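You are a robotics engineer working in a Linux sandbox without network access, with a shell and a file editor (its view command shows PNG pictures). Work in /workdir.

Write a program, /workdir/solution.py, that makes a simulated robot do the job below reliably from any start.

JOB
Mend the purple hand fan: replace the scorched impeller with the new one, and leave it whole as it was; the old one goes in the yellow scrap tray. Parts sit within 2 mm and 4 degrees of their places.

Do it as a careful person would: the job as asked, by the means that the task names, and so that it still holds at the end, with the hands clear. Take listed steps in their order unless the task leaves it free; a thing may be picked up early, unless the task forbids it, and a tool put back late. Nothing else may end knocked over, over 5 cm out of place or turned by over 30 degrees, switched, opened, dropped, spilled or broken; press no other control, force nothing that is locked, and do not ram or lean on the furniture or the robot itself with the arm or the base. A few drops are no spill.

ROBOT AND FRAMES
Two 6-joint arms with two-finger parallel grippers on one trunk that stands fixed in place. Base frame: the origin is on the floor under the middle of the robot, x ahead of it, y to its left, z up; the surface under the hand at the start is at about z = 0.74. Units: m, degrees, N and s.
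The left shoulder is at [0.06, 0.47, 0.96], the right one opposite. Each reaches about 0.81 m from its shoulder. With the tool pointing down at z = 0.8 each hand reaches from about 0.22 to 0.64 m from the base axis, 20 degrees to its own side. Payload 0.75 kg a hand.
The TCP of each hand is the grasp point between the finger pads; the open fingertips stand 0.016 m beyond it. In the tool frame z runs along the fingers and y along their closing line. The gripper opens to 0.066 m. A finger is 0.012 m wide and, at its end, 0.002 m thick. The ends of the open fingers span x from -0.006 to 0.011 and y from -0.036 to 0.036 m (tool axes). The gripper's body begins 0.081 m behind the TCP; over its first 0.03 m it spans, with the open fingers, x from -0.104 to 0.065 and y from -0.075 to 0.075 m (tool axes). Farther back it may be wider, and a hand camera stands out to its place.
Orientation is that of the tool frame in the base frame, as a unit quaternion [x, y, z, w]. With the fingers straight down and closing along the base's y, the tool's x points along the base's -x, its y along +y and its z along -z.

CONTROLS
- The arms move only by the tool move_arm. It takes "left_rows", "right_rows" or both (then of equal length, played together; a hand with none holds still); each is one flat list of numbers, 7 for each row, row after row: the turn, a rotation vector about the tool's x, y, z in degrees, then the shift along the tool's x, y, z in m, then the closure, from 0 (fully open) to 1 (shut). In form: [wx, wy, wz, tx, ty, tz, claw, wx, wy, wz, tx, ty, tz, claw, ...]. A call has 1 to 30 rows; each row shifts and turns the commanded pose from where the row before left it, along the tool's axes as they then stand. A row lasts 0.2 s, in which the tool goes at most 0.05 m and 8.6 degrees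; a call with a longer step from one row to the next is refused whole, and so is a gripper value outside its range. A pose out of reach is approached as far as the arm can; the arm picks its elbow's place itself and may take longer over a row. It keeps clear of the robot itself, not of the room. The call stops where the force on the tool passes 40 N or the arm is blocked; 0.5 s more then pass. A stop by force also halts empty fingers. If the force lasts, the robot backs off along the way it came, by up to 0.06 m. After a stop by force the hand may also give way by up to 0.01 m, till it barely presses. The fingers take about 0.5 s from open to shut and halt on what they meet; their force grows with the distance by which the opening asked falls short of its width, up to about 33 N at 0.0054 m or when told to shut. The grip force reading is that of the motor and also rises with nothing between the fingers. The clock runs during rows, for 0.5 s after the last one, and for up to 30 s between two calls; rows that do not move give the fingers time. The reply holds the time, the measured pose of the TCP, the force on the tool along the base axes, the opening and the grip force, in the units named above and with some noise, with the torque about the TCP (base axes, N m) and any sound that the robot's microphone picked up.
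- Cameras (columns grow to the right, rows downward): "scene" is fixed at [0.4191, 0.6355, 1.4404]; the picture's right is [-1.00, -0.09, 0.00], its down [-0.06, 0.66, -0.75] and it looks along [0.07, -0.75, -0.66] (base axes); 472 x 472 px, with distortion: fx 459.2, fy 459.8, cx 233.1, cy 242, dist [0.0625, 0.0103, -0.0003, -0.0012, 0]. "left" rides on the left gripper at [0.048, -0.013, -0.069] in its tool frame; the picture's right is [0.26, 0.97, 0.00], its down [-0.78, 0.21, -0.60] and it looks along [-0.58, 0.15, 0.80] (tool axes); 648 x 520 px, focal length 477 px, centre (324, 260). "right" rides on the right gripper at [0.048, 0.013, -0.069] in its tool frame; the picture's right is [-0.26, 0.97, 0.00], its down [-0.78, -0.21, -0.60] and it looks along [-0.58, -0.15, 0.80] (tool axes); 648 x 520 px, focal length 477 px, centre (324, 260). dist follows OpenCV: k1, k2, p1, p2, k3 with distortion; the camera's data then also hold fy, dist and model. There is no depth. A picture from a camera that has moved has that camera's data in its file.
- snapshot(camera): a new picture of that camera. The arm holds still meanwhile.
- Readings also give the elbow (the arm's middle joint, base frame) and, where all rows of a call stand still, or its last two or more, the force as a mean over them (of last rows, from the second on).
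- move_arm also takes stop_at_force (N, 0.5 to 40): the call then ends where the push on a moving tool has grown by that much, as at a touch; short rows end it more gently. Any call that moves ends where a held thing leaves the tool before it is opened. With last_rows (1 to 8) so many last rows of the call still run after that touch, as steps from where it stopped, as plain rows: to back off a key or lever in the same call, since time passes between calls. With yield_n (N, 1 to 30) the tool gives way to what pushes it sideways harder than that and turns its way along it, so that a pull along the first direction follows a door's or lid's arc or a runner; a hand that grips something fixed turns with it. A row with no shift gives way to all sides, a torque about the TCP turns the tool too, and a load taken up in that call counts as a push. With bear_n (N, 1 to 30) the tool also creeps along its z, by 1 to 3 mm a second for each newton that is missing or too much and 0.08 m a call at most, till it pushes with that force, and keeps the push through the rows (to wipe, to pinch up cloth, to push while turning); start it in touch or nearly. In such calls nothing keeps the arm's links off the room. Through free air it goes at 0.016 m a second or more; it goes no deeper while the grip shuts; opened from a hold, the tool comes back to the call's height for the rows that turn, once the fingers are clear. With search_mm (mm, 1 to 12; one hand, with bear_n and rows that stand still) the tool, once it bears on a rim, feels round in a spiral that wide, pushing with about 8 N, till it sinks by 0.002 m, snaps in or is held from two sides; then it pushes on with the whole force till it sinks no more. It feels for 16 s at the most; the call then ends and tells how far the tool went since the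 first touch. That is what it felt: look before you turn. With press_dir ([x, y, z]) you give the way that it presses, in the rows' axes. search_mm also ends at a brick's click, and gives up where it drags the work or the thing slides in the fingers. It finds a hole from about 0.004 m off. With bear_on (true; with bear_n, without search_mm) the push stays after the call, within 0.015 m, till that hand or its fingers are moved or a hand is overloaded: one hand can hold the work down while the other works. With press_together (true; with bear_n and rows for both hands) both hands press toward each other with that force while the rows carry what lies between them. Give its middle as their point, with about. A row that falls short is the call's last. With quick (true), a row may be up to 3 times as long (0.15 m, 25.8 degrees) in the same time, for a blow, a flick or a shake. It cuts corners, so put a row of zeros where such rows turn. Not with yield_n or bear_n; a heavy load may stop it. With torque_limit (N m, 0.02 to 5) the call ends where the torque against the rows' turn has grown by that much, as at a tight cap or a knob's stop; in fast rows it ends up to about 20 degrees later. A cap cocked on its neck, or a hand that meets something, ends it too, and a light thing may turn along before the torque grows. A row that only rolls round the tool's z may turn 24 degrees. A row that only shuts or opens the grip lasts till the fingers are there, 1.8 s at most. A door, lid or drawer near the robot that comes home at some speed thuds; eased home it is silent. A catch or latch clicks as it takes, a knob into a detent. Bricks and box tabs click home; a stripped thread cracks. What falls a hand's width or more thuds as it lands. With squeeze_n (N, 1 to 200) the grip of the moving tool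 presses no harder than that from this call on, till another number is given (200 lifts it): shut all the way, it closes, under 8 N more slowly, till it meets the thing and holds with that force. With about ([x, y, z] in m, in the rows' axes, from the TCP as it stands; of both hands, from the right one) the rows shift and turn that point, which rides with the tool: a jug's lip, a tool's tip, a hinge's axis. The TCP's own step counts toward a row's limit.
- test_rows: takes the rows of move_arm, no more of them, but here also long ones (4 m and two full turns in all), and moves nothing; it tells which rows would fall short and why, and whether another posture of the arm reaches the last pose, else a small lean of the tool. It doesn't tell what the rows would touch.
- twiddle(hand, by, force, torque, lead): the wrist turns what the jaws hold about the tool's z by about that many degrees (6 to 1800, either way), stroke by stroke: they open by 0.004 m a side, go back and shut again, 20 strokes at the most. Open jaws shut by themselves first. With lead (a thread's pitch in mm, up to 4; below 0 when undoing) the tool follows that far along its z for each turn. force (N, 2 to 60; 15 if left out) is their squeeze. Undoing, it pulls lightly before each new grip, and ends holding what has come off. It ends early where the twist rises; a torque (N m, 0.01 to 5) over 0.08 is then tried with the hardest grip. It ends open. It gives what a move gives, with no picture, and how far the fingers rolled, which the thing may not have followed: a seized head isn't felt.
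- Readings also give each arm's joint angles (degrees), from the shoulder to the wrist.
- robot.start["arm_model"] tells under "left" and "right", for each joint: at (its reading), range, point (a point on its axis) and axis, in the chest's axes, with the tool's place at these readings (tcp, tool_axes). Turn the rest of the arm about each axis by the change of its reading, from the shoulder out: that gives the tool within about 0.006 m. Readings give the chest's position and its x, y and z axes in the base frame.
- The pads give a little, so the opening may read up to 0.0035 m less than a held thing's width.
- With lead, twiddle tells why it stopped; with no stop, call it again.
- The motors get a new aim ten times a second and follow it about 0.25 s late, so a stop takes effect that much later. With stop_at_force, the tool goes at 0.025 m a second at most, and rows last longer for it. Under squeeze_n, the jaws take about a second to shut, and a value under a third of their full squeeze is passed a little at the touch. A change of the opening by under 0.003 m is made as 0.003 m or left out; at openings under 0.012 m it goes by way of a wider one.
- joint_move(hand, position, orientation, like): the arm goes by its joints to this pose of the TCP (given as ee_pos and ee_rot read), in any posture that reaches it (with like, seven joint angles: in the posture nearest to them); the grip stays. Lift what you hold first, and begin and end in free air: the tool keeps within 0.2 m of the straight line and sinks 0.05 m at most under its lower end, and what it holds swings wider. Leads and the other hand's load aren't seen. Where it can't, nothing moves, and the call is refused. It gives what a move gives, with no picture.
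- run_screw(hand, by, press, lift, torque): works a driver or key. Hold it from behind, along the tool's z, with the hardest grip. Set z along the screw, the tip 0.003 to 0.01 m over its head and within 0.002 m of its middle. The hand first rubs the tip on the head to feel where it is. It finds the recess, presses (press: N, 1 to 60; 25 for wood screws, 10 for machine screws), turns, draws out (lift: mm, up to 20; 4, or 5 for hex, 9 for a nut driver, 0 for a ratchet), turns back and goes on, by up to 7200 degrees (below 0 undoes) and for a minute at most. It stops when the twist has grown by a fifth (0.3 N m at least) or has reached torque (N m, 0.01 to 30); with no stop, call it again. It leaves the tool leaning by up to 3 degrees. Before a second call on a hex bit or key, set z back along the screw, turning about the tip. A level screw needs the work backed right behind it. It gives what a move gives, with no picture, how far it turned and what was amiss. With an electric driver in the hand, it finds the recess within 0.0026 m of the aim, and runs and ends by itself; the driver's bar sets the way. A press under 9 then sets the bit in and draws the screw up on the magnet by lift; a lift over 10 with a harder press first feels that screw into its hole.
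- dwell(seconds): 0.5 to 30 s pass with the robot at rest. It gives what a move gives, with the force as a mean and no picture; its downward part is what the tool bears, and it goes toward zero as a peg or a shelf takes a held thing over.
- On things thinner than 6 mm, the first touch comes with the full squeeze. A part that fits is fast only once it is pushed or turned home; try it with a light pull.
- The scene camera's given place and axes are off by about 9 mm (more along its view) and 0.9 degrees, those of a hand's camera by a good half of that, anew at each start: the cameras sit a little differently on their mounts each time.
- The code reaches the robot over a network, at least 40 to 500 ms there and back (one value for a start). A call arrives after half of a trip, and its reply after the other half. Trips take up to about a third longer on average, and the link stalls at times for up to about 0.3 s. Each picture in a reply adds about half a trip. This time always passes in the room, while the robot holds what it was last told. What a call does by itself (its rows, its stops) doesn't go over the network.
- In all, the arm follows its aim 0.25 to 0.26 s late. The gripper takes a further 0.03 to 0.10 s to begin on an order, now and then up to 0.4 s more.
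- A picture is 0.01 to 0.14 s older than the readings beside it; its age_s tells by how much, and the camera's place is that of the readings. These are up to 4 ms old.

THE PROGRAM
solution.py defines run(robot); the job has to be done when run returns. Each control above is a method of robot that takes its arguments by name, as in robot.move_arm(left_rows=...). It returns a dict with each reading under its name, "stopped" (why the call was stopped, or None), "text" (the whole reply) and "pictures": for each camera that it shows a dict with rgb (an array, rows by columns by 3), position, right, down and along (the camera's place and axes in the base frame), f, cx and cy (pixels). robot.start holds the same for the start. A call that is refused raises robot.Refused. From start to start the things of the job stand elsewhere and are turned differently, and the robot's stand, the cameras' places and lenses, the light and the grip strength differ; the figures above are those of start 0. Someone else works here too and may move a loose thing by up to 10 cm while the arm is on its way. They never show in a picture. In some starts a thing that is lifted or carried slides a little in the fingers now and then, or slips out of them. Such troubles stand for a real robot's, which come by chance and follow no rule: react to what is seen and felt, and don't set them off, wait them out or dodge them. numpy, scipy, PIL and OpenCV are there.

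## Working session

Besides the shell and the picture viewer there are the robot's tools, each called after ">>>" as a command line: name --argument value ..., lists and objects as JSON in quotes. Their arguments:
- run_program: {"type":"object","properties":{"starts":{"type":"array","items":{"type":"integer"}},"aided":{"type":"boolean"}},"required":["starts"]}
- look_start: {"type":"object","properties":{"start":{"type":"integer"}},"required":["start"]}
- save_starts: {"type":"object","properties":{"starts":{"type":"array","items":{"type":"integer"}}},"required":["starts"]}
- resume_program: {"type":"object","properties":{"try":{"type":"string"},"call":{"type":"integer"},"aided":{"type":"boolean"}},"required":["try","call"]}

Start 0 reads:
clock: 0.0
left_ee_pos: [0.3414, 0.2426, 1.0917]
left_ee_rot: [0.002, 1.0, 0.007, -0.008]
left_force: [0.3, -0.2, 0.3]
left_wrist_torque: [-0.03, -0.01, 0.0]
left_width: 0.066
left_grasp_force: 0.0
left_joint angles: [39.0, 1.6, 0.0, 82.1, 0.0, 97.5, 38.7]
left_elbow: [0.1128, 0.427, 1.2581]
right_ee_pos: [0.3395, -0.0926, 1.0064]
right_ee_rot: [-0.004, 1.0, -0.009, -0.007]
right_force: [0.2, 0.0, 0.1]
right_wrist_torque: [0.03, -0.02, -0.01]
right_width: 0.066
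right_grasp_force: 0.1
right_joint angles: [53.5, 23.5, 0.0, 67.5, 0.1, 90.4, 53.0]
right_elbow: [0.164, -0.33, 1.2111]
chest position: [0.0, -0.0001, 0.9599]
chest axes: [[1.0, 0.0, 0.0], [0.0, 1.0, 0.0], [0.0, 0.0, 1.0]]
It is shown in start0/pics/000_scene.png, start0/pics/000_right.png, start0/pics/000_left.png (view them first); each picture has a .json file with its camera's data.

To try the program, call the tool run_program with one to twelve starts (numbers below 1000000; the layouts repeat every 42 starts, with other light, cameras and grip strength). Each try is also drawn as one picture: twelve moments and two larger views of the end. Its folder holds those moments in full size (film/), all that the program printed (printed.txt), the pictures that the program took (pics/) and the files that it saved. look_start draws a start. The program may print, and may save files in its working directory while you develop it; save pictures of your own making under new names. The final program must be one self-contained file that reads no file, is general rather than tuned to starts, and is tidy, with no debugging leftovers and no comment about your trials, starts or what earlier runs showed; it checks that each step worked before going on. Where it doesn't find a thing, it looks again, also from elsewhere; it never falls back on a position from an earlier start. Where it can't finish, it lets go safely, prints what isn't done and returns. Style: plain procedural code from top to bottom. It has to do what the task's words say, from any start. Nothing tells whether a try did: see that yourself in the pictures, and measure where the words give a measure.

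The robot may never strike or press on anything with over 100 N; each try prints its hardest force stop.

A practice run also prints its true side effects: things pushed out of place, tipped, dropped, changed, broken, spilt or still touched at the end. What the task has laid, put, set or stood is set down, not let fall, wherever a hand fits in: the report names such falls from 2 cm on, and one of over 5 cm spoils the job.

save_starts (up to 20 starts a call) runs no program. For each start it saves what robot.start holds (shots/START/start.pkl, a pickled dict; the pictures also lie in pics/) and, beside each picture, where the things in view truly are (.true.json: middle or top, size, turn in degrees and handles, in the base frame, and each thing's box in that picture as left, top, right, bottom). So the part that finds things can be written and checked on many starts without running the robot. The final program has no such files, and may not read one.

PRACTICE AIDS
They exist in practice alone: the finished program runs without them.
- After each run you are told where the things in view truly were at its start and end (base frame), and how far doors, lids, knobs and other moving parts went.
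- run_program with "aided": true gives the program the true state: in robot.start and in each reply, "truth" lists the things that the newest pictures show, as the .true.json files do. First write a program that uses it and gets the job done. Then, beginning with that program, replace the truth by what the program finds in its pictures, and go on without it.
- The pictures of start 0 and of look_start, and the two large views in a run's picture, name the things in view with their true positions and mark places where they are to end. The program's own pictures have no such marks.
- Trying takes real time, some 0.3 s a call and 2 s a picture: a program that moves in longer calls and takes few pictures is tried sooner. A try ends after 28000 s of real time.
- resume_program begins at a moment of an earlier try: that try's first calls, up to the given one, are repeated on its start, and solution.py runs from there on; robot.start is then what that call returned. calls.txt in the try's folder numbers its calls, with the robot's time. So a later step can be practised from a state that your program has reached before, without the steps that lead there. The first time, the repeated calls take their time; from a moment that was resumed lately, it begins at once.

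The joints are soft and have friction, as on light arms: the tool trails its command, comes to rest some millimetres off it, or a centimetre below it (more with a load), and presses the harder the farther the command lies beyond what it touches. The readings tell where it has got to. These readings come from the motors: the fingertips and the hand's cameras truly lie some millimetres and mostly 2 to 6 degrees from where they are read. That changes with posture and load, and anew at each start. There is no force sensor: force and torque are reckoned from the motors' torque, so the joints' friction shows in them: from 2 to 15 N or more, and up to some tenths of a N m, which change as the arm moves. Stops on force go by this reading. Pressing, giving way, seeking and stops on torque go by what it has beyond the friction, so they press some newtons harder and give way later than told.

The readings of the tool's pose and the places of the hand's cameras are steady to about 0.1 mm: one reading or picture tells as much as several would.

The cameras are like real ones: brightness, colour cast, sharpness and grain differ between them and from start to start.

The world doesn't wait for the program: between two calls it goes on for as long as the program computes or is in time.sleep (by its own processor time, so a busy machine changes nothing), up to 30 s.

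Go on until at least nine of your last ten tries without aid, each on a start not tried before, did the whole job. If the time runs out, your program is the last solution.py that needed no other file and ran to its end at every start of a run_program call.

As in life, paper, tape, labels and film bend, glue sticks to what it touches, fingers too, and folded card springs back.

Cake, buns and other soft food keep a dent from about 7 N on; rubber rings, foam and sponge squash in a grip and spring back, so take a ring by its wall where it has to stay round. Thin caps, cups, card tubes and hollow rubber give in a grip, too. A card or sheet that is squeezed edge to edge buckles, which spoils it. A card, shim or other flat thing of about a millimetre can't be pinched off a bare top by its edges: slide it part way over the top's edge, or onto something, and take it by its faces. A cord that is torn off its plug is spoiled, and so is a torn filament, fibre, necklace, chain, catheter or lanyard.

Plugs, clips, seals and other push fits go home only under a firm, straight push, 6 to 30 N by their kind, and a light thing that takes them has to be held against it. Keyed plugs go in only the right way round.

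```bash
cd /workdir; ls -laR . | head -50; cat start0/pics/*.json
```

```text
.:
total 16
drwxr-xr-x  4 agent agent 4096 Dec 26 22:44 .
drwxr-xr-x 22 root  root  4096 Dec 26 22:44 ..
drwxr-xr-x  2 agent agent 4096 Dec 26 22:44 pics
drwxr-xr-x  3 agent agent 4096 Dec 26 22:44 start0

./pics:
total 8
drwxr-xr-x 2 agent agent 4096 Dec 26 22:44 .
drwxr-xr-x 4 agent agent 4096 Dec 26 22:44 ..

./start0:
total 12
drwxr-xr-x 3 agent agent 4096 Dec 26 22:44 .
drwxr-xr-x 4 agent agent 4096 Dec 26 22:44 ..
drwxr-xr-x 2 agent agent 4096 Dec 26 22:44 pics

./start0/pics:
total 1132
drwxr-xr-x 2 agent agent   4096 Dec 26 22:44 .
drwxr-xr-x 3 agent agent   4096 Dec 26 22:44 ..
-rw-r--r-- 1 agent agent    195 Jan  1  1970 000_left.json
-rw-r--r-- 1 agent agent 450976 Jan  1  1970 000_left.png
-rw-r--r-- 1 agent agent    201 Jan  1  1970 000_right.json
-rw-r--r-- 1 agent agent 367545 Jan  1  1970 000_right.png
-rw-r--r-- 1 agent agent    274 Jan  1  1970 000_scene.json
-rw-r--r-- 1 agent agent 311906 Jan  1  1970 000_scene.png
{"position": [0.2944, 0.2288, 1.1625], "right": [-0.2526, 0.9674, 0.018], "down": [0.7865, 0.1944, 0.5862], "along": [0.5636, 0.1622, -0.81], "f": 476.6, "cx": 324.0, "cy": 260.0, "age_s": 0.033}{"position": [0.2924, -0.0784, 1.0754], "right": [0.2499, 0.9681, -0.0207], "down": [0.7862, -0.1903, 0.5879], "along": [0.5651, -0.1632, -0.8086], "f": 476.6, "cx": 324.0, "cy": 260.0, "age_s": 0.035}{"position": [0.4191, 0.6355, 1.4404], "right": [-0.9957, -0.093, 0.0], "down": [-0.0614, 0.6572, -0.7513], "along": [0.0699, -0.748, -0.66], "f": 459.2, "cx": 233.1, "cy": 242.0, "fy": 459.8, "dist": [0.0625, 0.0103, -0.0003, -0.0012, 0], "model": "radial", "age_s": 0.026}
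```

View /workdir/start0/pics/000_scene.png

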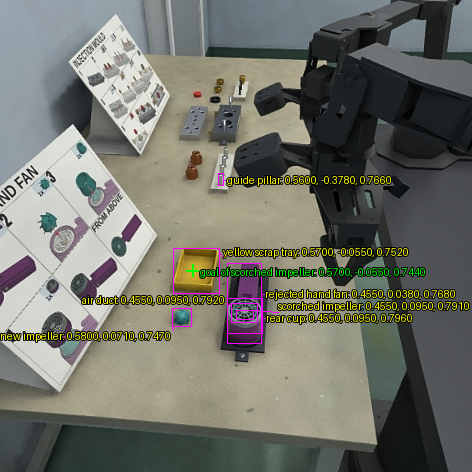

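View /workdir/start0/pics/000_right.png

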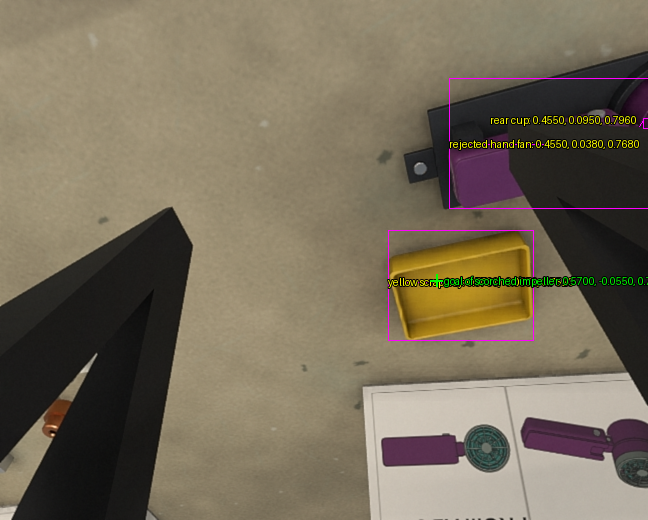

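View /workdir/start0/pics/000_left.png

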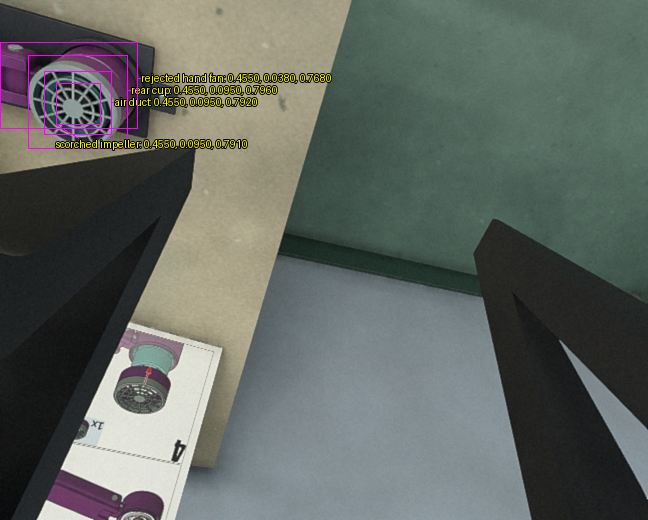

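>>> save_starts --starts '[0,1,2,3,4,5,6,7,8,9,10,11,12,13,14,15,16,17,18,19]'

```text
shots/0: start.pkl, pics/000_scene.true.json, pics/000_right.true.json, pics/000_left.true.json
shots/1: start.pkl, pics/000_scene.true.json, pics/000_right.true.json, pics/000_left.true.json
shots/2: start.pkl, pics/000_scene.true.json, pics/000_right.true.json, pics/000_left.true.json
shots/3: start.pkl, pics/000_scene.true.json, pics/000_right.true.json, pics/000_left.true.json
shots/4: start.pkl, pics/000_scene.true.json, pics/000_right.true.json, pics/000_left.true.json
shots/5: start.pkl, pics/000_scene.true.json, pics/000_right.true.json, pics/000_left.true.json
shots/6: start.pkl, pics/000_scene.true.json, pics/000_right.true.json, pics/000_left.true.json
shots/7: start.pkl, pics/000_scene.true.json, pics/000_right.true.json, pics/000_left.true.json
shots/8: start.pkl, pics/000_scene.true.json, pics/000_right.true.json, pics/000_left.true.json
shots/9: start.pkl, pics/000_scene.true.json, pics/000_right.true.json, pics/000_left.true.json
shots/10: start.pkl, pics/000_scene.true.json, pics/000_right.true.json, pics/000_left.true.json
shots/11: start.pkl, pics/000_scene.true.json, pics/000_right.true.json, pics/000_left.true.json
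shots/12: start.pkl, pics/000_scene.true.json, pics/000_right.true.json, pics/000_left.true.json
shots/13: start.pkl, pics/000_scene.true.json, pics/000_right.true.json, pics/000_left.true.json
shots/14: start.pkl, pics/000_scene.true.json, pics/000_right.true.json, pics/000_left.true.json
shots/15: start.pkl, pics/000_scene.true.json, pics/000_right.true.json, pics/000_left.true.json
shots/16: start.pkl, pics/000_scene.true.json, pics/000_right.true.json, pics/000_left.true.json
shots/17: start.pkl, pics/000_scene.true.json, pics/000_right.true.json, pics/000_left.true.json
shots/18: start.pkl, pics/000_scene.true.json, pics/000_right.true.json, pics/000_left.true.json
shots/19: start.pkl, pics/000_scene.true.json, pics/000_right.true.json, pics/000_left.true.json
```

```bash
cd /workdir; ls -R shots | head -40; ls pics | head; nproc; free -g; python3 -c "import cv2,scipy,numpy,sys;print(cv2.__version__,scipy.__version__,numpy.__version__,sys.version)"; pip list 2>/dev/null
```

```text
shots:
0
1
10
11
12
13
14
15
16
17
18
19
2
3
4
5
6
7
8
9

shots/0:
pics
start.pkl

shots/0/pics:
000_left.json
000_left.png
000_left.true.json
000_right.json
000_right.png
000_right.true.json
000_scene.json
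000_scene.png
000_scene.true.json

shots/1:
pics
start.pkl
2
               total        used        free      shared  buff/cache   available
Mem:               3           0           3           0           0           3
Swap:              0           0           0
4.12.0 1.16.1 2.3.5 3.13.15 (main, Aug  5 2026, 12:25:43) [GCC 15.3.0]
```

>>> save_starts --starts '[20,21,22,23,24,25,26,27,28,29,30]'

```text
shots/20: start.pkl, pics/000_scene.true.json, pics/000_right.true.json, pics/000_left.true.json
shots/21: start.pkl, pics/000_scene.true.json, pics/000_right.true.json, pics/000_left.true.json
shots/22: start.pkl, pics/000_scene.true.json, pics/000_right.true.json, pics/000_left.true.json
shots/23: start.pkl, pics/000_scene.true.json, pics/000_right.true.json, pics/000_left.true.json
shots/24: start.pkl, pics/000_scene.true.json, pics/000_right.true.json, pics/000_left.true.json
shots/25: start.pkl, pics/000_scene.true.json, pics/000_right.true.json, pics/000_left.true.json
shots/26: start.pkl, pics/000_scene.true.json, pics/000_right.true.json, pics/000_left.true.json
shots/27: start.pkl, pics/000_scene.true.json, pics/000_right.true.json, pics/000_left.true.json
shots/28: start.pkl, pics/000_scene.true.json, pics/000_right.true.json, pics/000_left.true.json
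shots/29: start.pkl, pics/000_scene.true.json, pics/000_right.true.json, pics/000_left.true.json
shots/30: start.pkl, pics/000_scene.true.json, pics/000_right.true.json, pics/000_left.true.json
```

```bash
cd /workdir; cat shots/0/pics/000_scene.true.json; echo; python3 -c "
import pickle
s=pickle.load(open('shots/0/start.pkl','rb'))
for k,v in s.items():
    if k=='pictures':
        for c,p in v.items(): print(c,{a:(b if a!='rgb' else b.shape) for a,b in p.items()})
    else: print(k,repr(v))
"
```

```text
{"time_s": 0.0, "things": [{"name": "air duct", "centre": [0.455, 0.095, 0.792], "size": [0.052, 0.052, 0.026], "yaw": -90.0, "tilt": 0, "foot_top_z": [0.779, 0.805], "box": [231, 303, 257, 322]}, {"name": "new impeller", "centre": [0.58, 0.071, 0.747], "size": [0.037, 0.037, 0.014], "yaw": -72.0, "tilt": 0, "foot_top_z": [0.74, 0.754], "box": [172, 308, 191, 326]}, {"name": "rear cup", "centre": [0.455, 0.095, 0.796], "size": [0.062, 0.062, 0.027], "yaw": -90.0, "tilt": 0, "foot_top_z": [0.782, 0.809], "box": [227, 298, 262, 333]}, {"name": "scorched impeller", "centre": [0.455, 0.095, 0.791], "size": [0.037, 0.037, 0.014], "yaw": -90.0, "tilt": 0, "foot_top_z": [0.784, 0.798], "box": [236, 310, 253, 319]}, {"name": "yellow scrap tray", "top": [0.57, -0.055, 0.744], "size": [0.102, 0.072], "yaw": -90.0}, {"name": "rejected hand fan", "centre": [0.455, 0.038, 0.768], "size": [0.176, 0.062, 0.044], "yaw": -90.0, "tilt": 0, "foot_top_z": [0.746, 0.79], "box": [227, 263, 261, 343]}, {"name": "yellow scrap tray", "centre": [0.57, -0.055, 0.752], "size": [0.11, 0.08, 0.025], "yaw": -90.0, "tilt": 0, "foot_top_z": [0.74, 0.765], "box": [173, 248, 219, 293]}, {"name": "guide pillar", "centre": [0.56, -0.378, 0.766], "size": [0.012, 0.012, 0.042], "yaw": -90.0, "tilt": 0,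 "foot_top_z": [0.745, 0.787], "box": [218, 173, 223, 185]}]}
stopped None
text 'clock: 0.0\nleft_ee_pos: [0.3414, 0.2426, 1.0917]\nleft_ee_rot: [0.002, 1.0, 0.007, -0.008]\nleft_force: [0.3, -0.2, 0.3]\nleft_wrist_torque: [-0.03, -0.01, 0.0]\nleft_width: 0.066\nleft_grasp_force: 0.0\nleft_joint angles: [39.0, 1.6, 0.0, 82.1, 0.0, 97.5, 38.7]\nleft_elbow: [0.1128, 0.427, 1.2581]\nright_ee_pos: [0.3395, -0.0926, 1.0064]\nright_ee_rot: [-0.004, 1.0, -0.009, -0.007]\nright_force: [0.2, 0.0, 0.1]\nright_wrist_torque: [0.03, -0.02, -0.01]\nright_width: 0.066\nright_grasp_force: 0.1\nright_joint angles: [53.5, 23.5, 0.0, 67.5, 0.1, 90.4, 53.0]\nright_elbow: [0.164, -0.33, 1.2111]\nchest position: [0.0, -0.0001, 0.9599]\nchest axes: [[1.0, 0.0, 0.0], [0.0, 1.0, 0.0], [0.0, 0.0, 1.0]]'
clock 0.0
left_ee_pos [0.3414, 0.2426, 1.0917]
left_ee_rot [0.002, 1.0, 0.007, -0.008]
left_force [0.3, -0.2, 0.3]
left_wrist_torque [-0.03, -0.01, 0.0]
left_width 0.066
left_grasp_force 0.0
left_joint angles [39.0, 1.6, 0.0, 82.1, 0.0, 97.5, 38.7]
left_elbow [0.1128, 0.427, 1.2581]
right_ee_pos [0.3395, -0.0926, 1.0064]
right_ee_rot [-0.004, 1.0, -0.009, -0.007]
right_force [0.2, 0.0, 0.1]
right_wrist_torque [0.03, -0.02, -0.01]
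right_width 0.066
right_grasp_force 0.1
right_joint angles [53.5, 23.5, 0.0, 67.5, 0.1, 90.4, 53.0]
right_elbow [0.164, -0.33, 1.2111]
chest position [0.0, -0.0001, 0.9599]
chest axes [[1.0, 0.0, 0.0], [0.0, 1.0, 0.0], [0.0, 0.0, 1.0]]
scene {'position': array([0.4191, 0.6355, 1.4404]), 'right': array([-0.9957, -0.093 ,  0.    ]), 'down': array([-0.0614,  0.6572, -0.7513]), 'along': array([ 0.0699, -0.748 , -0.66  ]), 'f': 459.2, 'cx': 233.1, 'cy': 242.0, 'fy': 459.8, 'dist': array([ 0.0625,  0.0103, -0.0003, -0.0012,  0.    ]), 'model': 'radial', 'age_s': 0.026, 'rgb': (472, 472, 3)}
right {'position': array([ 0.2924, -0.0784,  1.0754]), 'right': array([ 0.2499,  0.9681, -0.0207]), 'down': array([ 0.7862, -0.1903,  0.5879]), 'along': array([ 0.5651, -0.1632, -0.8086]), 'f': 476.6, 'cx': 324.0, 'cy': 260.0, 'age_s': 0.035, 'rgb': (520, 648, 3)}
left {'position': array([0.2944, 0.2288, 1.1625]), 'right': array([-0.2526,  0.9674,  0.018 ]), 'down': array([0.7865, 0.1944, 0.5862]), 'along': array([ 0.5636,  0.1622, -0.81  ]), 'f': 476.6, 'cx': 324.0, 'cy': 260.0, 'age_s': 0.033, 'rgb': (520, 648, 3)}
arm_model {'left': {'at': [38.95, 1.58, 0.0, 82.11, -0.01, 97.51, 38.74], 'range': [[-175.0, 175.0], [-104.0, 70.0], [0.0, 0.0], [2.0, 178.0], [-175.0, 175.0], [-105.0, 126.0], [-175.0, 175.0]], 'point': [[0.06, 0.47, -0.048], [0.06, 0.47, 0.0], [0.06, 0.47, 0.0], [0.1127, 0.4274, 0.2982], [0.2673, 0.3024, 0.3202], [0.3446, 0.2399, 0.3312], [0.3429, 0.2413, 0.2265]], 'axis': [[0.0, 0.0, -1.0], [0.6287, 0.7777, 0.0], [0.0, 0.0, 0.0], [0.6287, 0.7777, 0.0], [-0.773, 0.6248, -0.1098], [0.6286, 0.7777, 0.0001], [0.0163, -0.0133, 0.9998]], 'slides': [False, False, False, False, False, False, False], 'tcp': [0.3415, 0.2426, 0.1315], 'tool_axes': [[-0.9999, 0.0028, 0.0155], [0.003, 0.9999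, 0.0133], [-0.0155, 0.0133, -0.9998]]}, 'right': {'at': [53.45, 23.52, 0.0, 67.48, 0.08, 90.35, 53.01], 'range': [[-175.0, 175.0], [-104.0, 70.0], [0.0, 0.0], [2.0, 178.0], [-175.0, 175.0], [-105.0, 126.0], [-175.0, 175.0]], 'point': [[0.06, -0.47, -0.0481], [0.06, -0.47, 0.0], [0.06, -0.47, 0.0], [0.1638, -0.33, 0.2513], [0.2829, -0.1693, 0.2478], [0.3424, -0.089, 0.2461], [0.3408, -0.0909, 0.1413]], 'axis': [[0.0, 0.0, 1.0], [-0.8034, 0.5955, 0.0], [0.0, 0.0, 0.0], [-0.8034, 0.5955, 0.0], [0.5954, 0.8032, -0.0175], [-0.8033, 0.5955, 0.0013], [-0.0151, -0.0182, -0.9997]], 'slides': [False, False, False, False, False, False, False], 'tcp': [0.3395, -0.0926, 0.0464], 'tool_axes': [[-0.9999, -0.0069, 0.0145], [-0.0071, 0.9998, -0.0181], [-0.0143, -0.0182, -0.9997]]}}
```

```bash
cd /workdir; cat > mont.py <<'E'
import sys,cv2,numpy as np
def mont(ims,cols,out,scale=1,labels=None):
    h=max(i.shape[0] for i in ims);w=max(i.shape[1] for i in ims)
    rows=(len(ims)+cols-1)//cols
    M=np.zeros((rows*h,cols*w,3),np.uint8)
    for k,i in enumerate(ims):
        i=i.copy()
        if labels: cv2.putText(i,str(labels[k]),(5,20),0,0.7,(0,0,255),2)
        M[k//cols*h:k//cols*h+i.shape[0],k%cols*w:k%cols*w+i.shape[1]]=i
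    if scale!=1: M=cv2.resize(M,None,fx=scale,fy=scale,interpolation=cv2.INTER_AREA if scale<1 else cv2.INTER_CUBIC)
    cv2.imwrite(out,M)
E
mkdir -p v; python3 -c "
from mont import *
import json
for a in (0,12):
  mont([cv2.imread(f'shots/{s}/pics/000_scene.png') for s in range(a,a+12)],4,f'v/scenes{a}.png',labels=list(range(a,a+12)))
for s in range(31):
    T={}
    for c in ('scene','left','right'):
        for t in json.load(open(f'shots/{s}/pics/000_{c}.true.json'))['things']:
            if 'centre' in t: T[t['name']]=t
    print(s,' | '.join(f\"{k[:8]} {v['centre']} {v['yaw']}\" for k,v in sorted(T.items()) if k in('new impeller','rear cup','yellow scrap tray','rejected hand fan')), [k for k in T if k not in ('new impeller','rear cup','yellow scrap tray','rejected hand fan','air duct','scorched impeller')])
"
```

```text
0 new impe [0.58, 0.071, 0.747] -72.0 | rear cup [0.455, 0.095, 0.796] -90.0 | rejected [0.455, 0.038, 0.768] -90.0 | yellow s [0.57, -0.055, 0.752] -90.0 ['guide pillar']
1 new impe [0.495, -0.203, 0.747] 137.0 | rear cup [0.455, 0.095, 0.796] -90.0 | rejected [0.455, 0.038, 0.768] -90.0 | yellow s [0.57, -0.055, 0.752] -90.0 ['guide pillar']
2 new impe [0.25, 0.003, 0.747] -24.0 | rear cup [0.405, 0.095, 0.796] -90.0 | rejected [0.405, 0.038, 0.768] -90.0 | yellow s [0.52, -0.055, 0.752] -90.0 ['guide pillar']
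3 new impe [0.352, -0.093, 0.747] 118.0 | rear cup [0.405, 0.145, 0.796] -90.0 | rejected [0.405, 0.088, 0.768] -90.0 | yellow s [0.52, -0.005, 0.752] -90.0 []
4 new impe [0.498, -0.121, 0.747] 156.0 | rear cup [0.505, 0.095, 0.796] -90.0 | rejected [0.505, 0.038, 0.768] -90.0 []
5 new impe [0.299, 0.001, 0.747] 123.0 | rear cup [0.405, 0.095, 0.796] -90.0 | rejected [0.405, 0.038, 0.768] -90.0 | yellow s [0.52, -0.055, 0.752] -90.0 ['guide pillar', 'pillar block', 'hand fan leaflet']
6 new impe [0.357, 0.092, 0.747] -139.0 | rear cup [0.455, 0.145, 0.796] -90.0 | rejected [0.455, 0.088, 0.768] -90.0 | yellow s [0.57, -0.005, 0.752] -90.0 ['guide pillar', 'pillar block']
7 new impe [0.495, 0.252, 0.747] 121.0 | rear cup [0.455, 0.145, 0.796] -90.0 | rejected [0.455, 0.088, 0.768] -90.0 | yellow s [0.57, -0.005, 0.752] -90.0 ['guide pillar']
8 new impe [0.465, 0.181, 0.747] -47.0 | rear cup [0.355, 0.095, 0.796] -90.0 | rejected [0.355, 0.038, 0.768] -90.0 | yellow s [0.47, -0.055, 0.752] -90.0 ['hand fan leaflet', 'guide pillar']
9 new impe [0.358, -0.166, 0.747] -164.0 | rear cup [0.455, 0.045, 0.796] -90.0 | rejected [0.455, -0.012, 0.768] -90.0 | yellow s [0.344, 0.02, 0.752] -9.0 ['hand fan leaflet']
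10 new impe [0.35, -0.3, 0.747] 94.0 | rear cup [0.455, 0.045, 0.796] -90.0 | rejected [0.455, -0.012, 0.768] -90.0 | yellow s [0.57, -0.105, 0.752] -90.0 ['guide pillar', 'pillar block']
11 new impe [0.237, 0.1, 0.747] 102.0 | rear cup [0.405, 0.145, 0.796] -90.0 | rejected [0.405, 0.088, 0.768] -90.0 | yellow s [0.52, -0.005, 0.752] -90.0 ['guide pillar', 'hand fan leaflet']
12 new impe [0.284, 0.1, 0.747] 73.0 | rear cup [0.405, 0.095, 0.796] -90.0 | rejected [0.405, 0.038, 0.768] -90.0 | yellow s [0.301, -0.096, 0.752] -93.0 ['guide pillar']
13 new impe [0.243, 0.004, 0.747] 104.0 | rear cup [0.355, 0.095, 0.796] -90.0 | rejected [0.355, 0.038, 0.768] -90.0 | yellow s [0.47, -0.055, 0.752] -90.0 []
14 new impe [0.36, 0.113, 0.747] 10.0 | rear cup [0.455, 0.145, 0.796] -90.0 | rejected [0.455, 0.088, 0.768] -90.0 | yellow s [0.57, -0.005, 0.752] -90.0 ['guide pillar', 'hand fan leaflet']
15 new impe [0.469, 0.189, 0.747] 91.0 | rear cup [0.355, 0.195, 0.796] -90.0 | rejected [0.355, 0.138, 0.768] -90.0 | yellow s [0.47, 0.045, 0.752] -90.0 ['guide pillar', 'pillar block']
16 new impe [0.499, 0.164, 0.747] 153.0 | rear cup [0.355, 0.145, 0.796] -90.0 | rejected [0.355, 0.088, 0.768] -90.0 | yellow s [0.47, -0.005, 0.752] -90.0 ['hand fan leaflet', 'guide pillar']
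17 new impe [0.326, -0.245, 0.747] -44.0 | rear cup [0.405, 0.045, 0.796] -90.0 | rejected [0.405, -0.012, 0.768] -90.0 | yellow s [0.52, -0.105, 0.752] -90.0 []
18 new impe [0.349, 0.096, 0.747] -89.0 | rear cup [0.455, 0.145, 0.796] -90.0 | rejected [0.455, 0.088, 0.768] -90.0 | yellow s [0.57, -0.005, 0.752] -90.0 ['guide pillar']
19 new impe [0.428, -0.041, 0.747] -104.0 | rear cup [0.455, 0.195, 0.796] -90.0 | rejected [0.455, 0.138, 0.768] -90.0 | yellow s [0.57, 0.045, 0.752] -90.0 ['hand fan leaflet', 'guide pillar']
20 new impe [0.277, -0.124, 0.747] 98.0 | rear cup [0.405, 0.045, 0.796] -90.0 | rejected [0.405, -0.012, 0.768] -90.0 | yellow s [0.52, -0.105, 0.752] -90.0 ['guide pillar']
21 new impe [0.321, 0.021, 0.747] 105.0 | rear cup [0.405, 0.145, 0.796] -90.0 | rejected [0.405, 0.088, 0.768] -90.0 | yellow s [0.52, -0.005, 0.752] -90.0 ['hand fan leaflet', 'guide pillar']
22 new impe [0.244, 0.022, 0.747] 15.0 | rear cup [0.405, 0.095, 0.796] -90.0 | rejected [0.405, 0.038, 0.768] -90.0 | yellow s [0.52, -0.055, 0.752] -90.0 ['guide pillar', 'hand fan leaflet', 'pillar block']
23 new impe [0.431, -0.181, 0.747] 79.0 | rear cup [0.405, 0.045, 0.796] -90.0 | rejected [0.405, -0.012, 0.768] -90.0 | yellow s [0.52, -0.105, 0.752] -90.0 ['guide pillar']
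24 new impe [0.236, 0.139, 0.747] 63.0 | rear cup [0.355, 0.095, 0.796] -90.0 | rejected [0.355, 0.038, 0.768] -90.0 | yellow s [0.328, -0.138, 0.752] 152.0 ['hand fan leaflet']
25 new impe [0.548, -0.038, 0.747] -102.0 | rear cup [0.455, 0.045, 0.796] -90.0 | rejected [0.455, -0.012, 0.768] -90.0 | yellow s [0.321, -0.052, 0.752] -92.0 ['hand fan leaflet']
26 new impe [0.277, -0.237, 0.747] -168.0 | rear cup [0.355, 0.095, 0.796] -90.0 | rejected [0.355, 0.038, 0.768] -90.0 | yellow s [0.47, -0.055, 0.752] -90.0 ['hand fan leaflet', 'guide pillar', 'pillar block']
27 new impe [0.353, -0.003, 0.747] -147.0 | rear cup [0.455, 0.095, 0.796] -90.0 | rejected [0.455, 0.038, 0.768] -90.0 | yellow s [0.57, -0.055, 0.752] -90.0 []
28 new impe [0.288, 0.002, 0.747] -89.0 | rear cup [0.405, 0.145, 0.796] -90.0 | rejected [0.405, 0.088, 0.768] -90.0 | yellow s [0.52, -0.005, 0.752] -90.0 ['hand fan leaflet']
29 new impe [0.307, 0.071, 0.747] 137.0 | rear cup [0.405, -0.005, 0.796] -90.0 | rejected [0.405, -0.062, 0.768] -90.0 | yellow s [0.52, -0.155, 0.752] -90.0 ['hand fan leaflet']
30 new impe [0.541, 0.113, 0.747] -101.0 | rear cup [0.405, 0.095, 0.796] -90.0 | rejected [0.405, 0.038, 0.768] -90.0 | yellow s [0.52, -0.055, 0.752] -90.0 []
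```

View /workdir/v/scenes0.png

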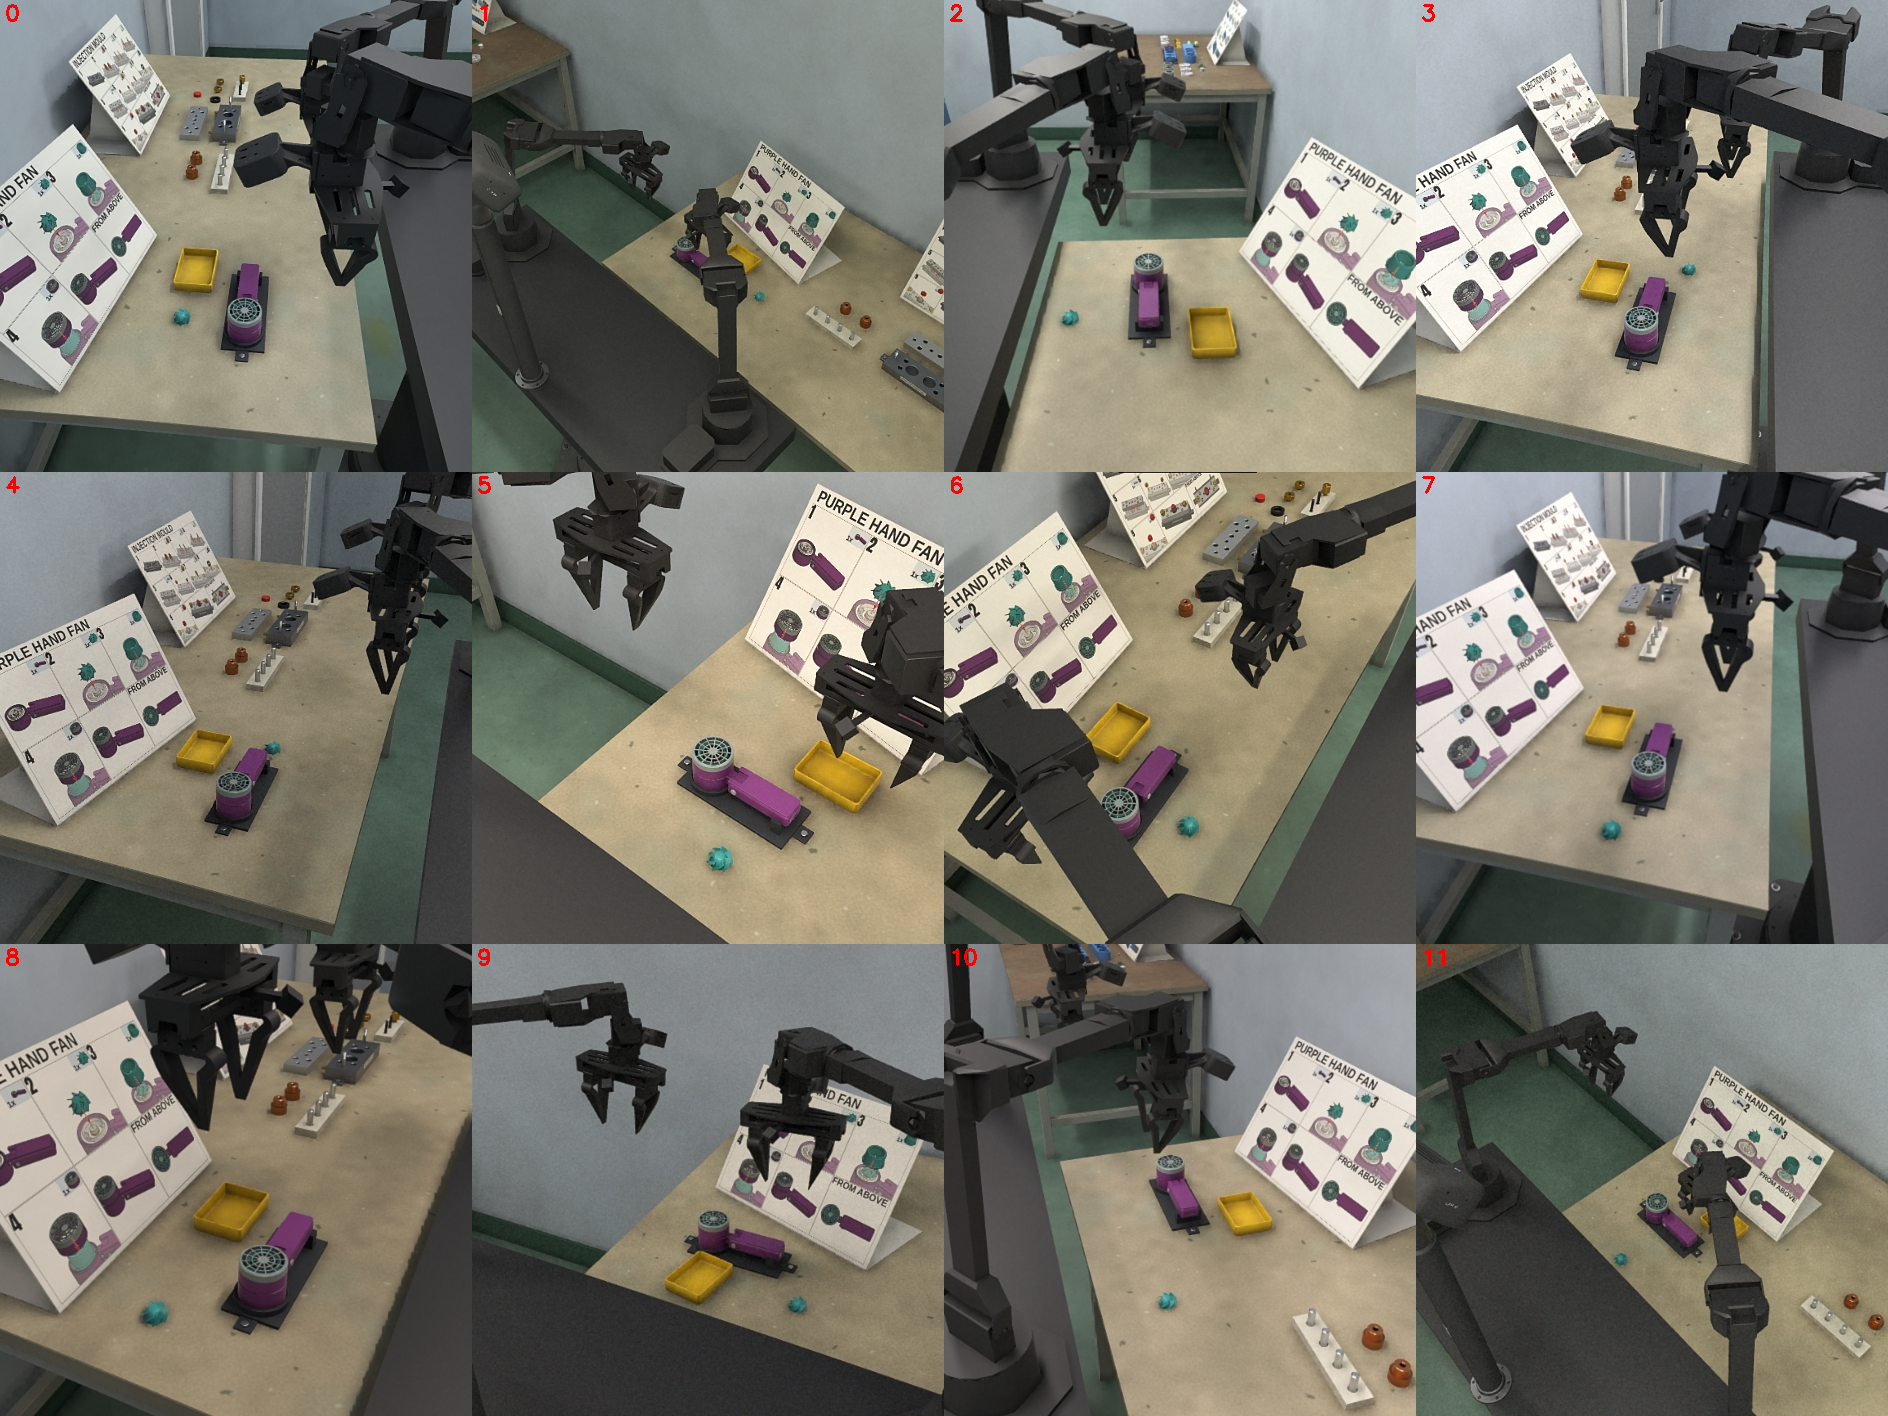

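View /workdir/v/scenes12.png

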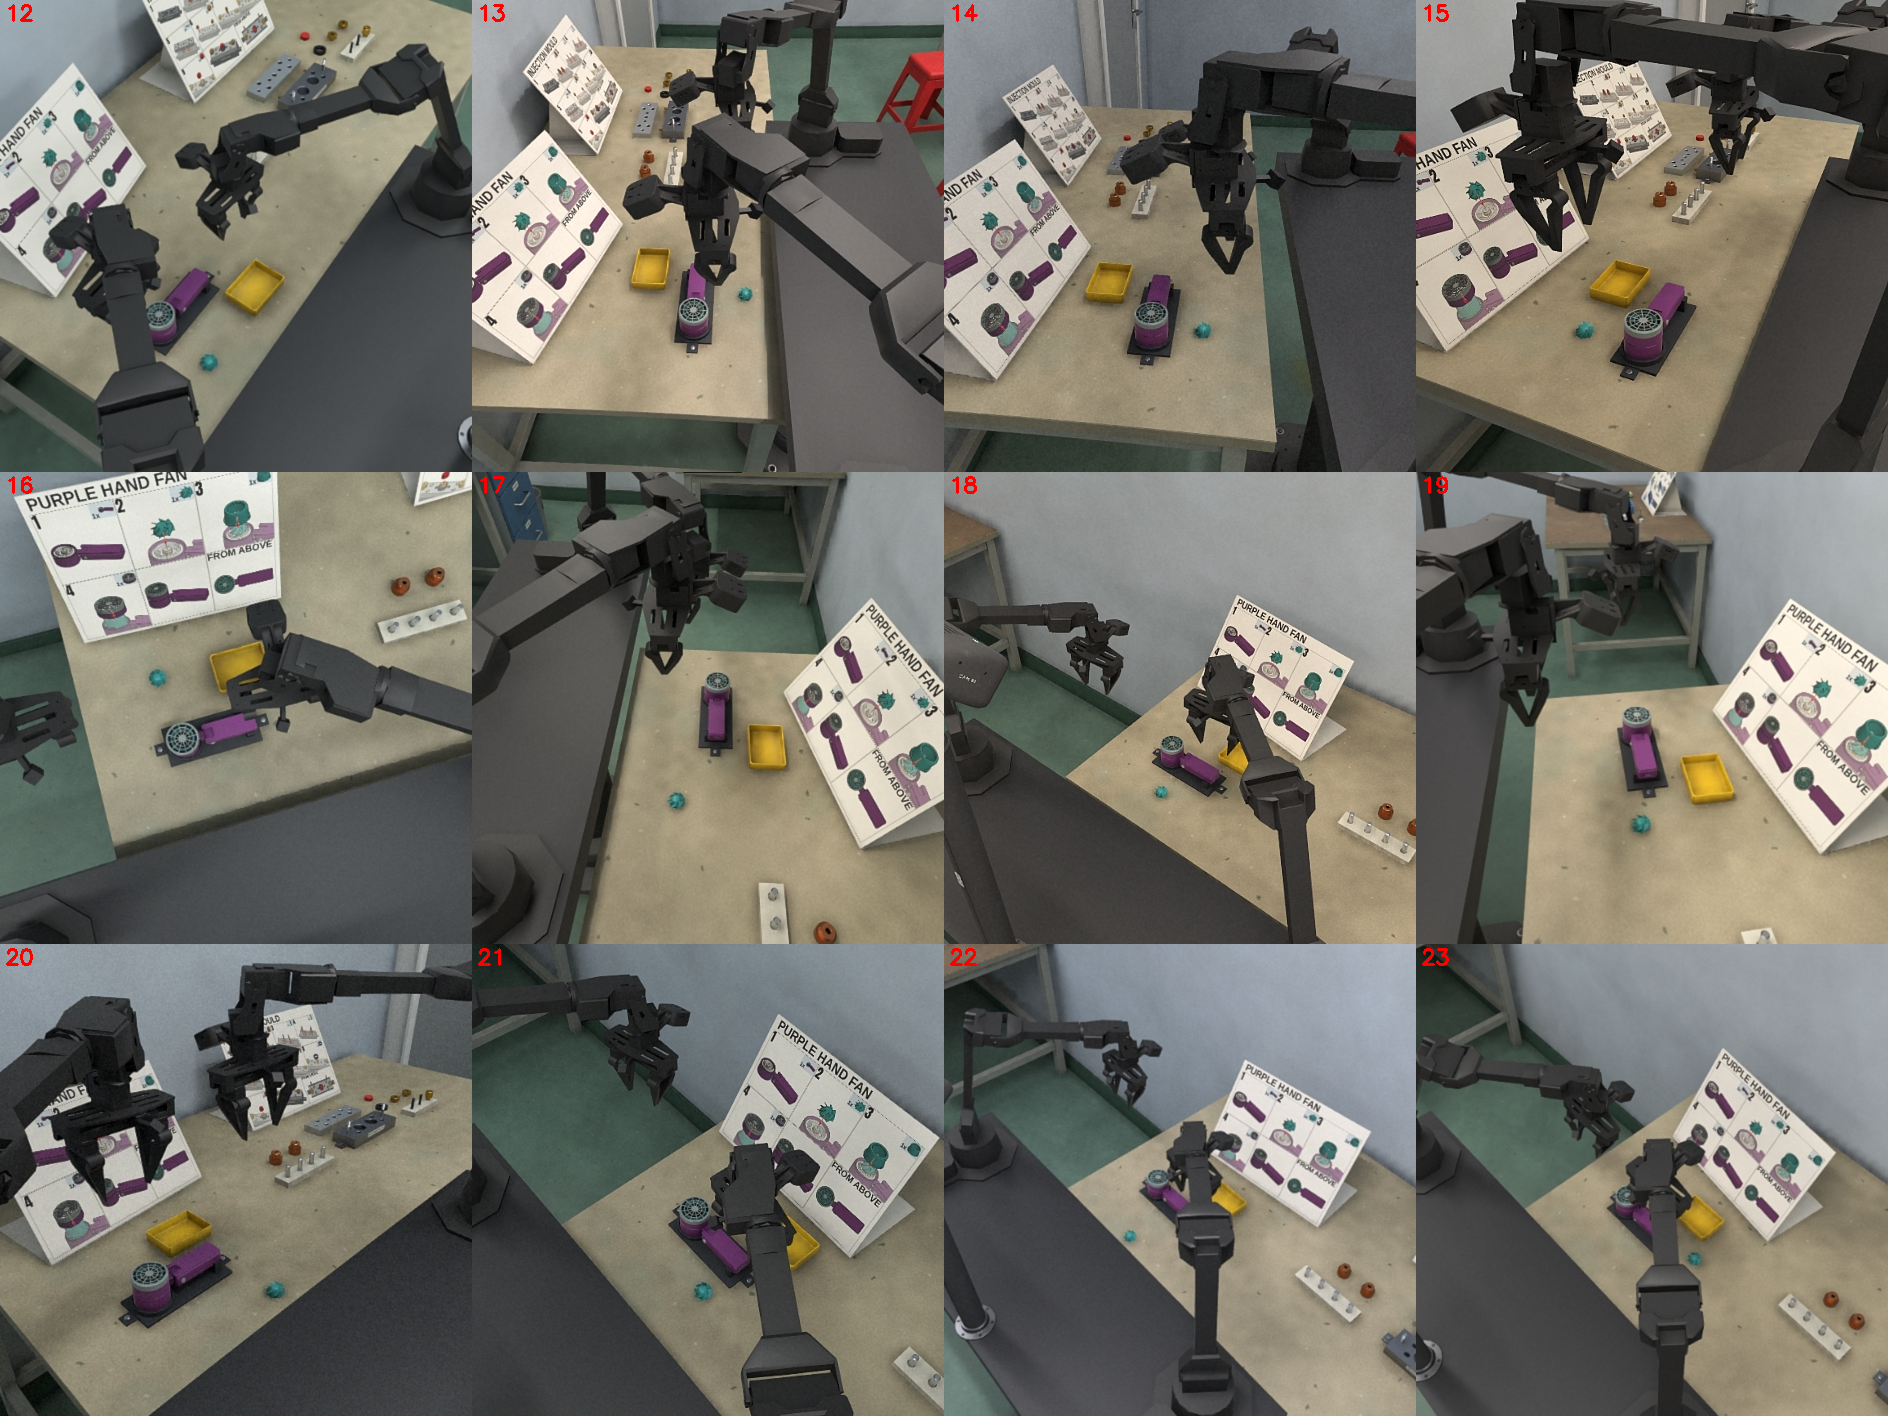

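```bash
cd /workdir; cat > solution.py <<'E'
import numpy as np, pickle
from scipy.spatial.transform import Rotation as Rot

def pose(r, h):
    return np.array(r[h+'_ee_pos']), Rot.from_quat(r[h+'_ee_rot']).as_matrix()

def rows_to(p0,R0,p1,R1,claw,step=0.04,turn=7.5):
    rv=Rot.from_matrix(R0.T@R1).as_rotvec()
    n=int(max(1,np.ceil(np.linalg.norm(p1-p0)/step),np.ceil(np.degrees(np.linalg.norm(rv))/turn)))
    rows=[];R=R0
    for i in range(n):
        rows+= list(np.degrees(rv/n))+list(R.T@(p1-p0)/n)+[claw]
        R=R@Rot.from_rotvec(rv/n).as_matrix()
    return [float(x) for x in rows]

DOWN=np.diag([-1.,1,-1])
def run(robot):
    r=robot.start
    def go(h,p,R,claw=0):
        nonlocal r
        p0,R0=pose(r,h)
        r=robot.move_arm(**{h+'_rows':rows_to(p0,R0,np.array(p),R,claw)})
        p1,R1=pose(r,h)
        print('want',np.round(p,4),'got',p1,'rot err',np.round(np.degrees(Rot.from_matrix(R1@R.T).as_rotvec()),2),r['stopped'],list(r.get('pictures',{})),r['clock'])
        print(r['text'])
    Ry=lambda a:Rot.from_euler('y',a,degrees=True).as_matrix()
    Rz=lambda a:Rot.from_euler('z',a,degrees=True).as_matrix()
    go('right',[0.34,-0.25,1.0],DOWN)
    go('left',[0.5,0.07,0.98],Ry(-25)@DOWN)
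    s=robot.snapshot(camera='left'); print(s.keys())
    go('left',[0.55,0.0,0.95],Ry(-25)@DOWN)
    go('left',[0.55,0.12,0.95],Ry(-25)@DOWN)
    go('left',[0.42,0.095,0.90],DOWN)
    go('left',[0.455,0.095,0.86],DOWN)
    go('left',[0.455,0.095,0.835],DOWN)
    go('left',[0.455,0.095,0.835],DOWN)
    go('left',[0.58,0.071,0.85],DOWN)
    go('left',[0.58,0.071,0.78],DOWN)
    go('left',[0.58,0.071,0.9],DOWN)
E
```

```text
(no output)
```

>>> run_program --starts '[0]' --aided true

```text
start 0: the program ran to its end; ended at 14 s after 12 calls; force stops 0; side effects: none; picture: runs/003_start0/film.png
truly, at the start (base frame, m): air duct middle [0.455, 0.095, 0.792], turned -90.0 degrees; new impeller middle [0.58, 0.071, 0.747], turned -72.0 degrees; rear cup middle [0.455, 0.095, 0.796], turned -90.0 degrees; scorched impeller middle [0.455, 0.095, 0.791], turned -90.0 degrees; yellow scrap tray top [0.57, -0.055, 0.744], turned -90.0 degrees; rejected hand fan middle [0.455, 0.038, 0.768], turned -90.0 degrees; yellow scrap tray middle [0.57, -0.055, 0.752], turned -90.0 degrees; guide pillar middle [0.56, -0.378, 0.766], turned -90.0 degrees
truly, at the end (base frame, m): air duct middle [0.455, 0.095, 0.792], turned -90.0 degrees; new impeller middle [0.58, 0.071, 0.747], turned -72.0 degrees; rear cup middle [0.455, 0.095, 0.796], turned -90.0 degrees; scorched impeller middle [0.455, 0.095, 0.791], turned -90.0 degrees; rejected hand fan middle [0.455, 0.038, 0.768], turned -90.0 degrees; yellow scrap tray middle [0.57, -0.055, 0.752], turned -90.0 degrees; hand fan leaflet middle [0.812, 0.024, 0.873], turned -99.0 degrees; guide pillar middle [0.56, -0.378, 0.766], turned -90.0 degrees; guide pillar middle [0.56, -0.423, 0.766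], turned -90.0 degrees; pillar block middle [0.56, -0.445, 0.748], turned -90.0 degrees; guide pillar middle [0.56, -0.468, 0.766], turned -90.0 degrees; guide pillar middle [0.56, -0.513, 0.766], turned -90.0 degrees; core insert middle [0.645, -0.43, 0.756], turned -90.0 degrees
s at the shoulder); short by 0.033 m and 0.0 degrees)
right_ee_pos: [0.339, -0.2491, 0.9977]
right_ee_rot: [0.003, 1.0, 0.002, -0.003]
right_force: [1.9, 2.8, 0.5]
right_wrist_torque: [-0.04, 0.05, -0.04]
right_width: 0.066
right_grasp_force: 0.1
right_joint angles: [38.1, 0.7, 0.0, 101.2, 0.4, 78.3, 38.3]
right_elbow: [0.1101, -0.4311, 1.259]
left joints allow a turn about the tool's z of: [210.0, -130.0]
chest position: [0.0, -0.0001, 0.9599]
chest axes: [[1.0, 0.0, 0.0], [0.0, 1.0, 0.0], [0.0, 0.0, 1.0]]
want [0.58  0.071 0.78 ] got [0.5195 0.0821 0.8401] rot err [-0.23 -0.11  0.  ] None [] 12.7
clock: 12.7
left_ee_pos: [0.5195, 0.0821, 0.8401]
left_ee_rot: [0.0, 1.0, -0.002, 0.001]
left_force: [-0.5, 0.5, 1.5]
left_wrist_torque: [0.0, 0.04, 0.07]
left_width: 0.066
left_grasp_force: 0.0
left_joint angles: [40.1, 70.7, 0.0, 12.3, 0.1, 96.8, 40.1]
left_elbow: [0.2911, 0.2749, 1.0031]
left hand out of reach, approached as far as the arm can: row 1 (row 1: joint 2 at its end (1 is at the shoulder); short by 0.026 m and 0.0 degrees)
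right_ee_pos: [0.339, -0.2491, 0.9977]
right_ee_rot: [0.003, 1.0, 0.002, -0.003]
right_force: [2.9, 2.9, 0.8]
right_wrist_torque: [-0.06, 0.05, -0.01]
right_width: 0.066
right_grasp_force: 0.1
right_joint angles: [38.1, 0.6, 0.0, 101.2, 0.4, 78.3, 38.3]
right_elbow: [0.1089, -0.431, 1.2591]
left joints allow a turn about the tool's z of: [210.0, -130.0]
chest position: [0.0, -0.0001, 0.9599]
chest axes: [[1.0, 0.0, 0.0], [0.0, 1.0, 0.0], [0.0, 0.0, 1.0]]
want [0.58  0.071 0.9  ] got [0.5204 0.0828 0.8399] rot err [-0.34 -0.23  0.  ] None [] 13.5
clock: 13.5
left_ee_pos: [0.5204, 0.0828, 0.8399]
left_ee_rot: [0.0, 1.0, -0.003, 0.002]
left_force: [-0.1, -0.6, -0.2]
left_wrist_torque: [0.03, 0.03, 0.06]
left_width: 0.066
left_grasp_force: 0.0
left_joint angles: [40.0, 71.0, 0.0, 11.6, 0.1, 97.1, 40.0]
left_elbow: [0.292, 0.2751, 1.0009]
left hand out of reach, approached as far as the arm can: row 1 (row 1: joint 2 at its end (1 is at the shoulder); short by 0.027 m and 0.0 degrees)
right_ee_pos: [0.339, -0.2491, 0.998]
right_ee_rot: [0.003, 1.0, 0.002, -0.003]
right_force: [2.3, 2.7, 0.5]
right_wrist_torque: [-0.04, 0.03, -0.05]
right_width: 0.066
right_grasp_force: 0.0
right_joint angles: [38.1, 0.6, 0.0, 101.3, 0.4, 78.3, 38.3]
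right_elbow: [0.1089, -0.431, 1.2591]
left joints allow a turn about the tool's z of: [210.0, -130.0]
chest position: [0.0, -0.0001, 0.9599]
chest axes: [[1.0, 0.0, 0.0], [0.0, 1.0, 0.0], [0.0, 0.0, 1.0]]
```

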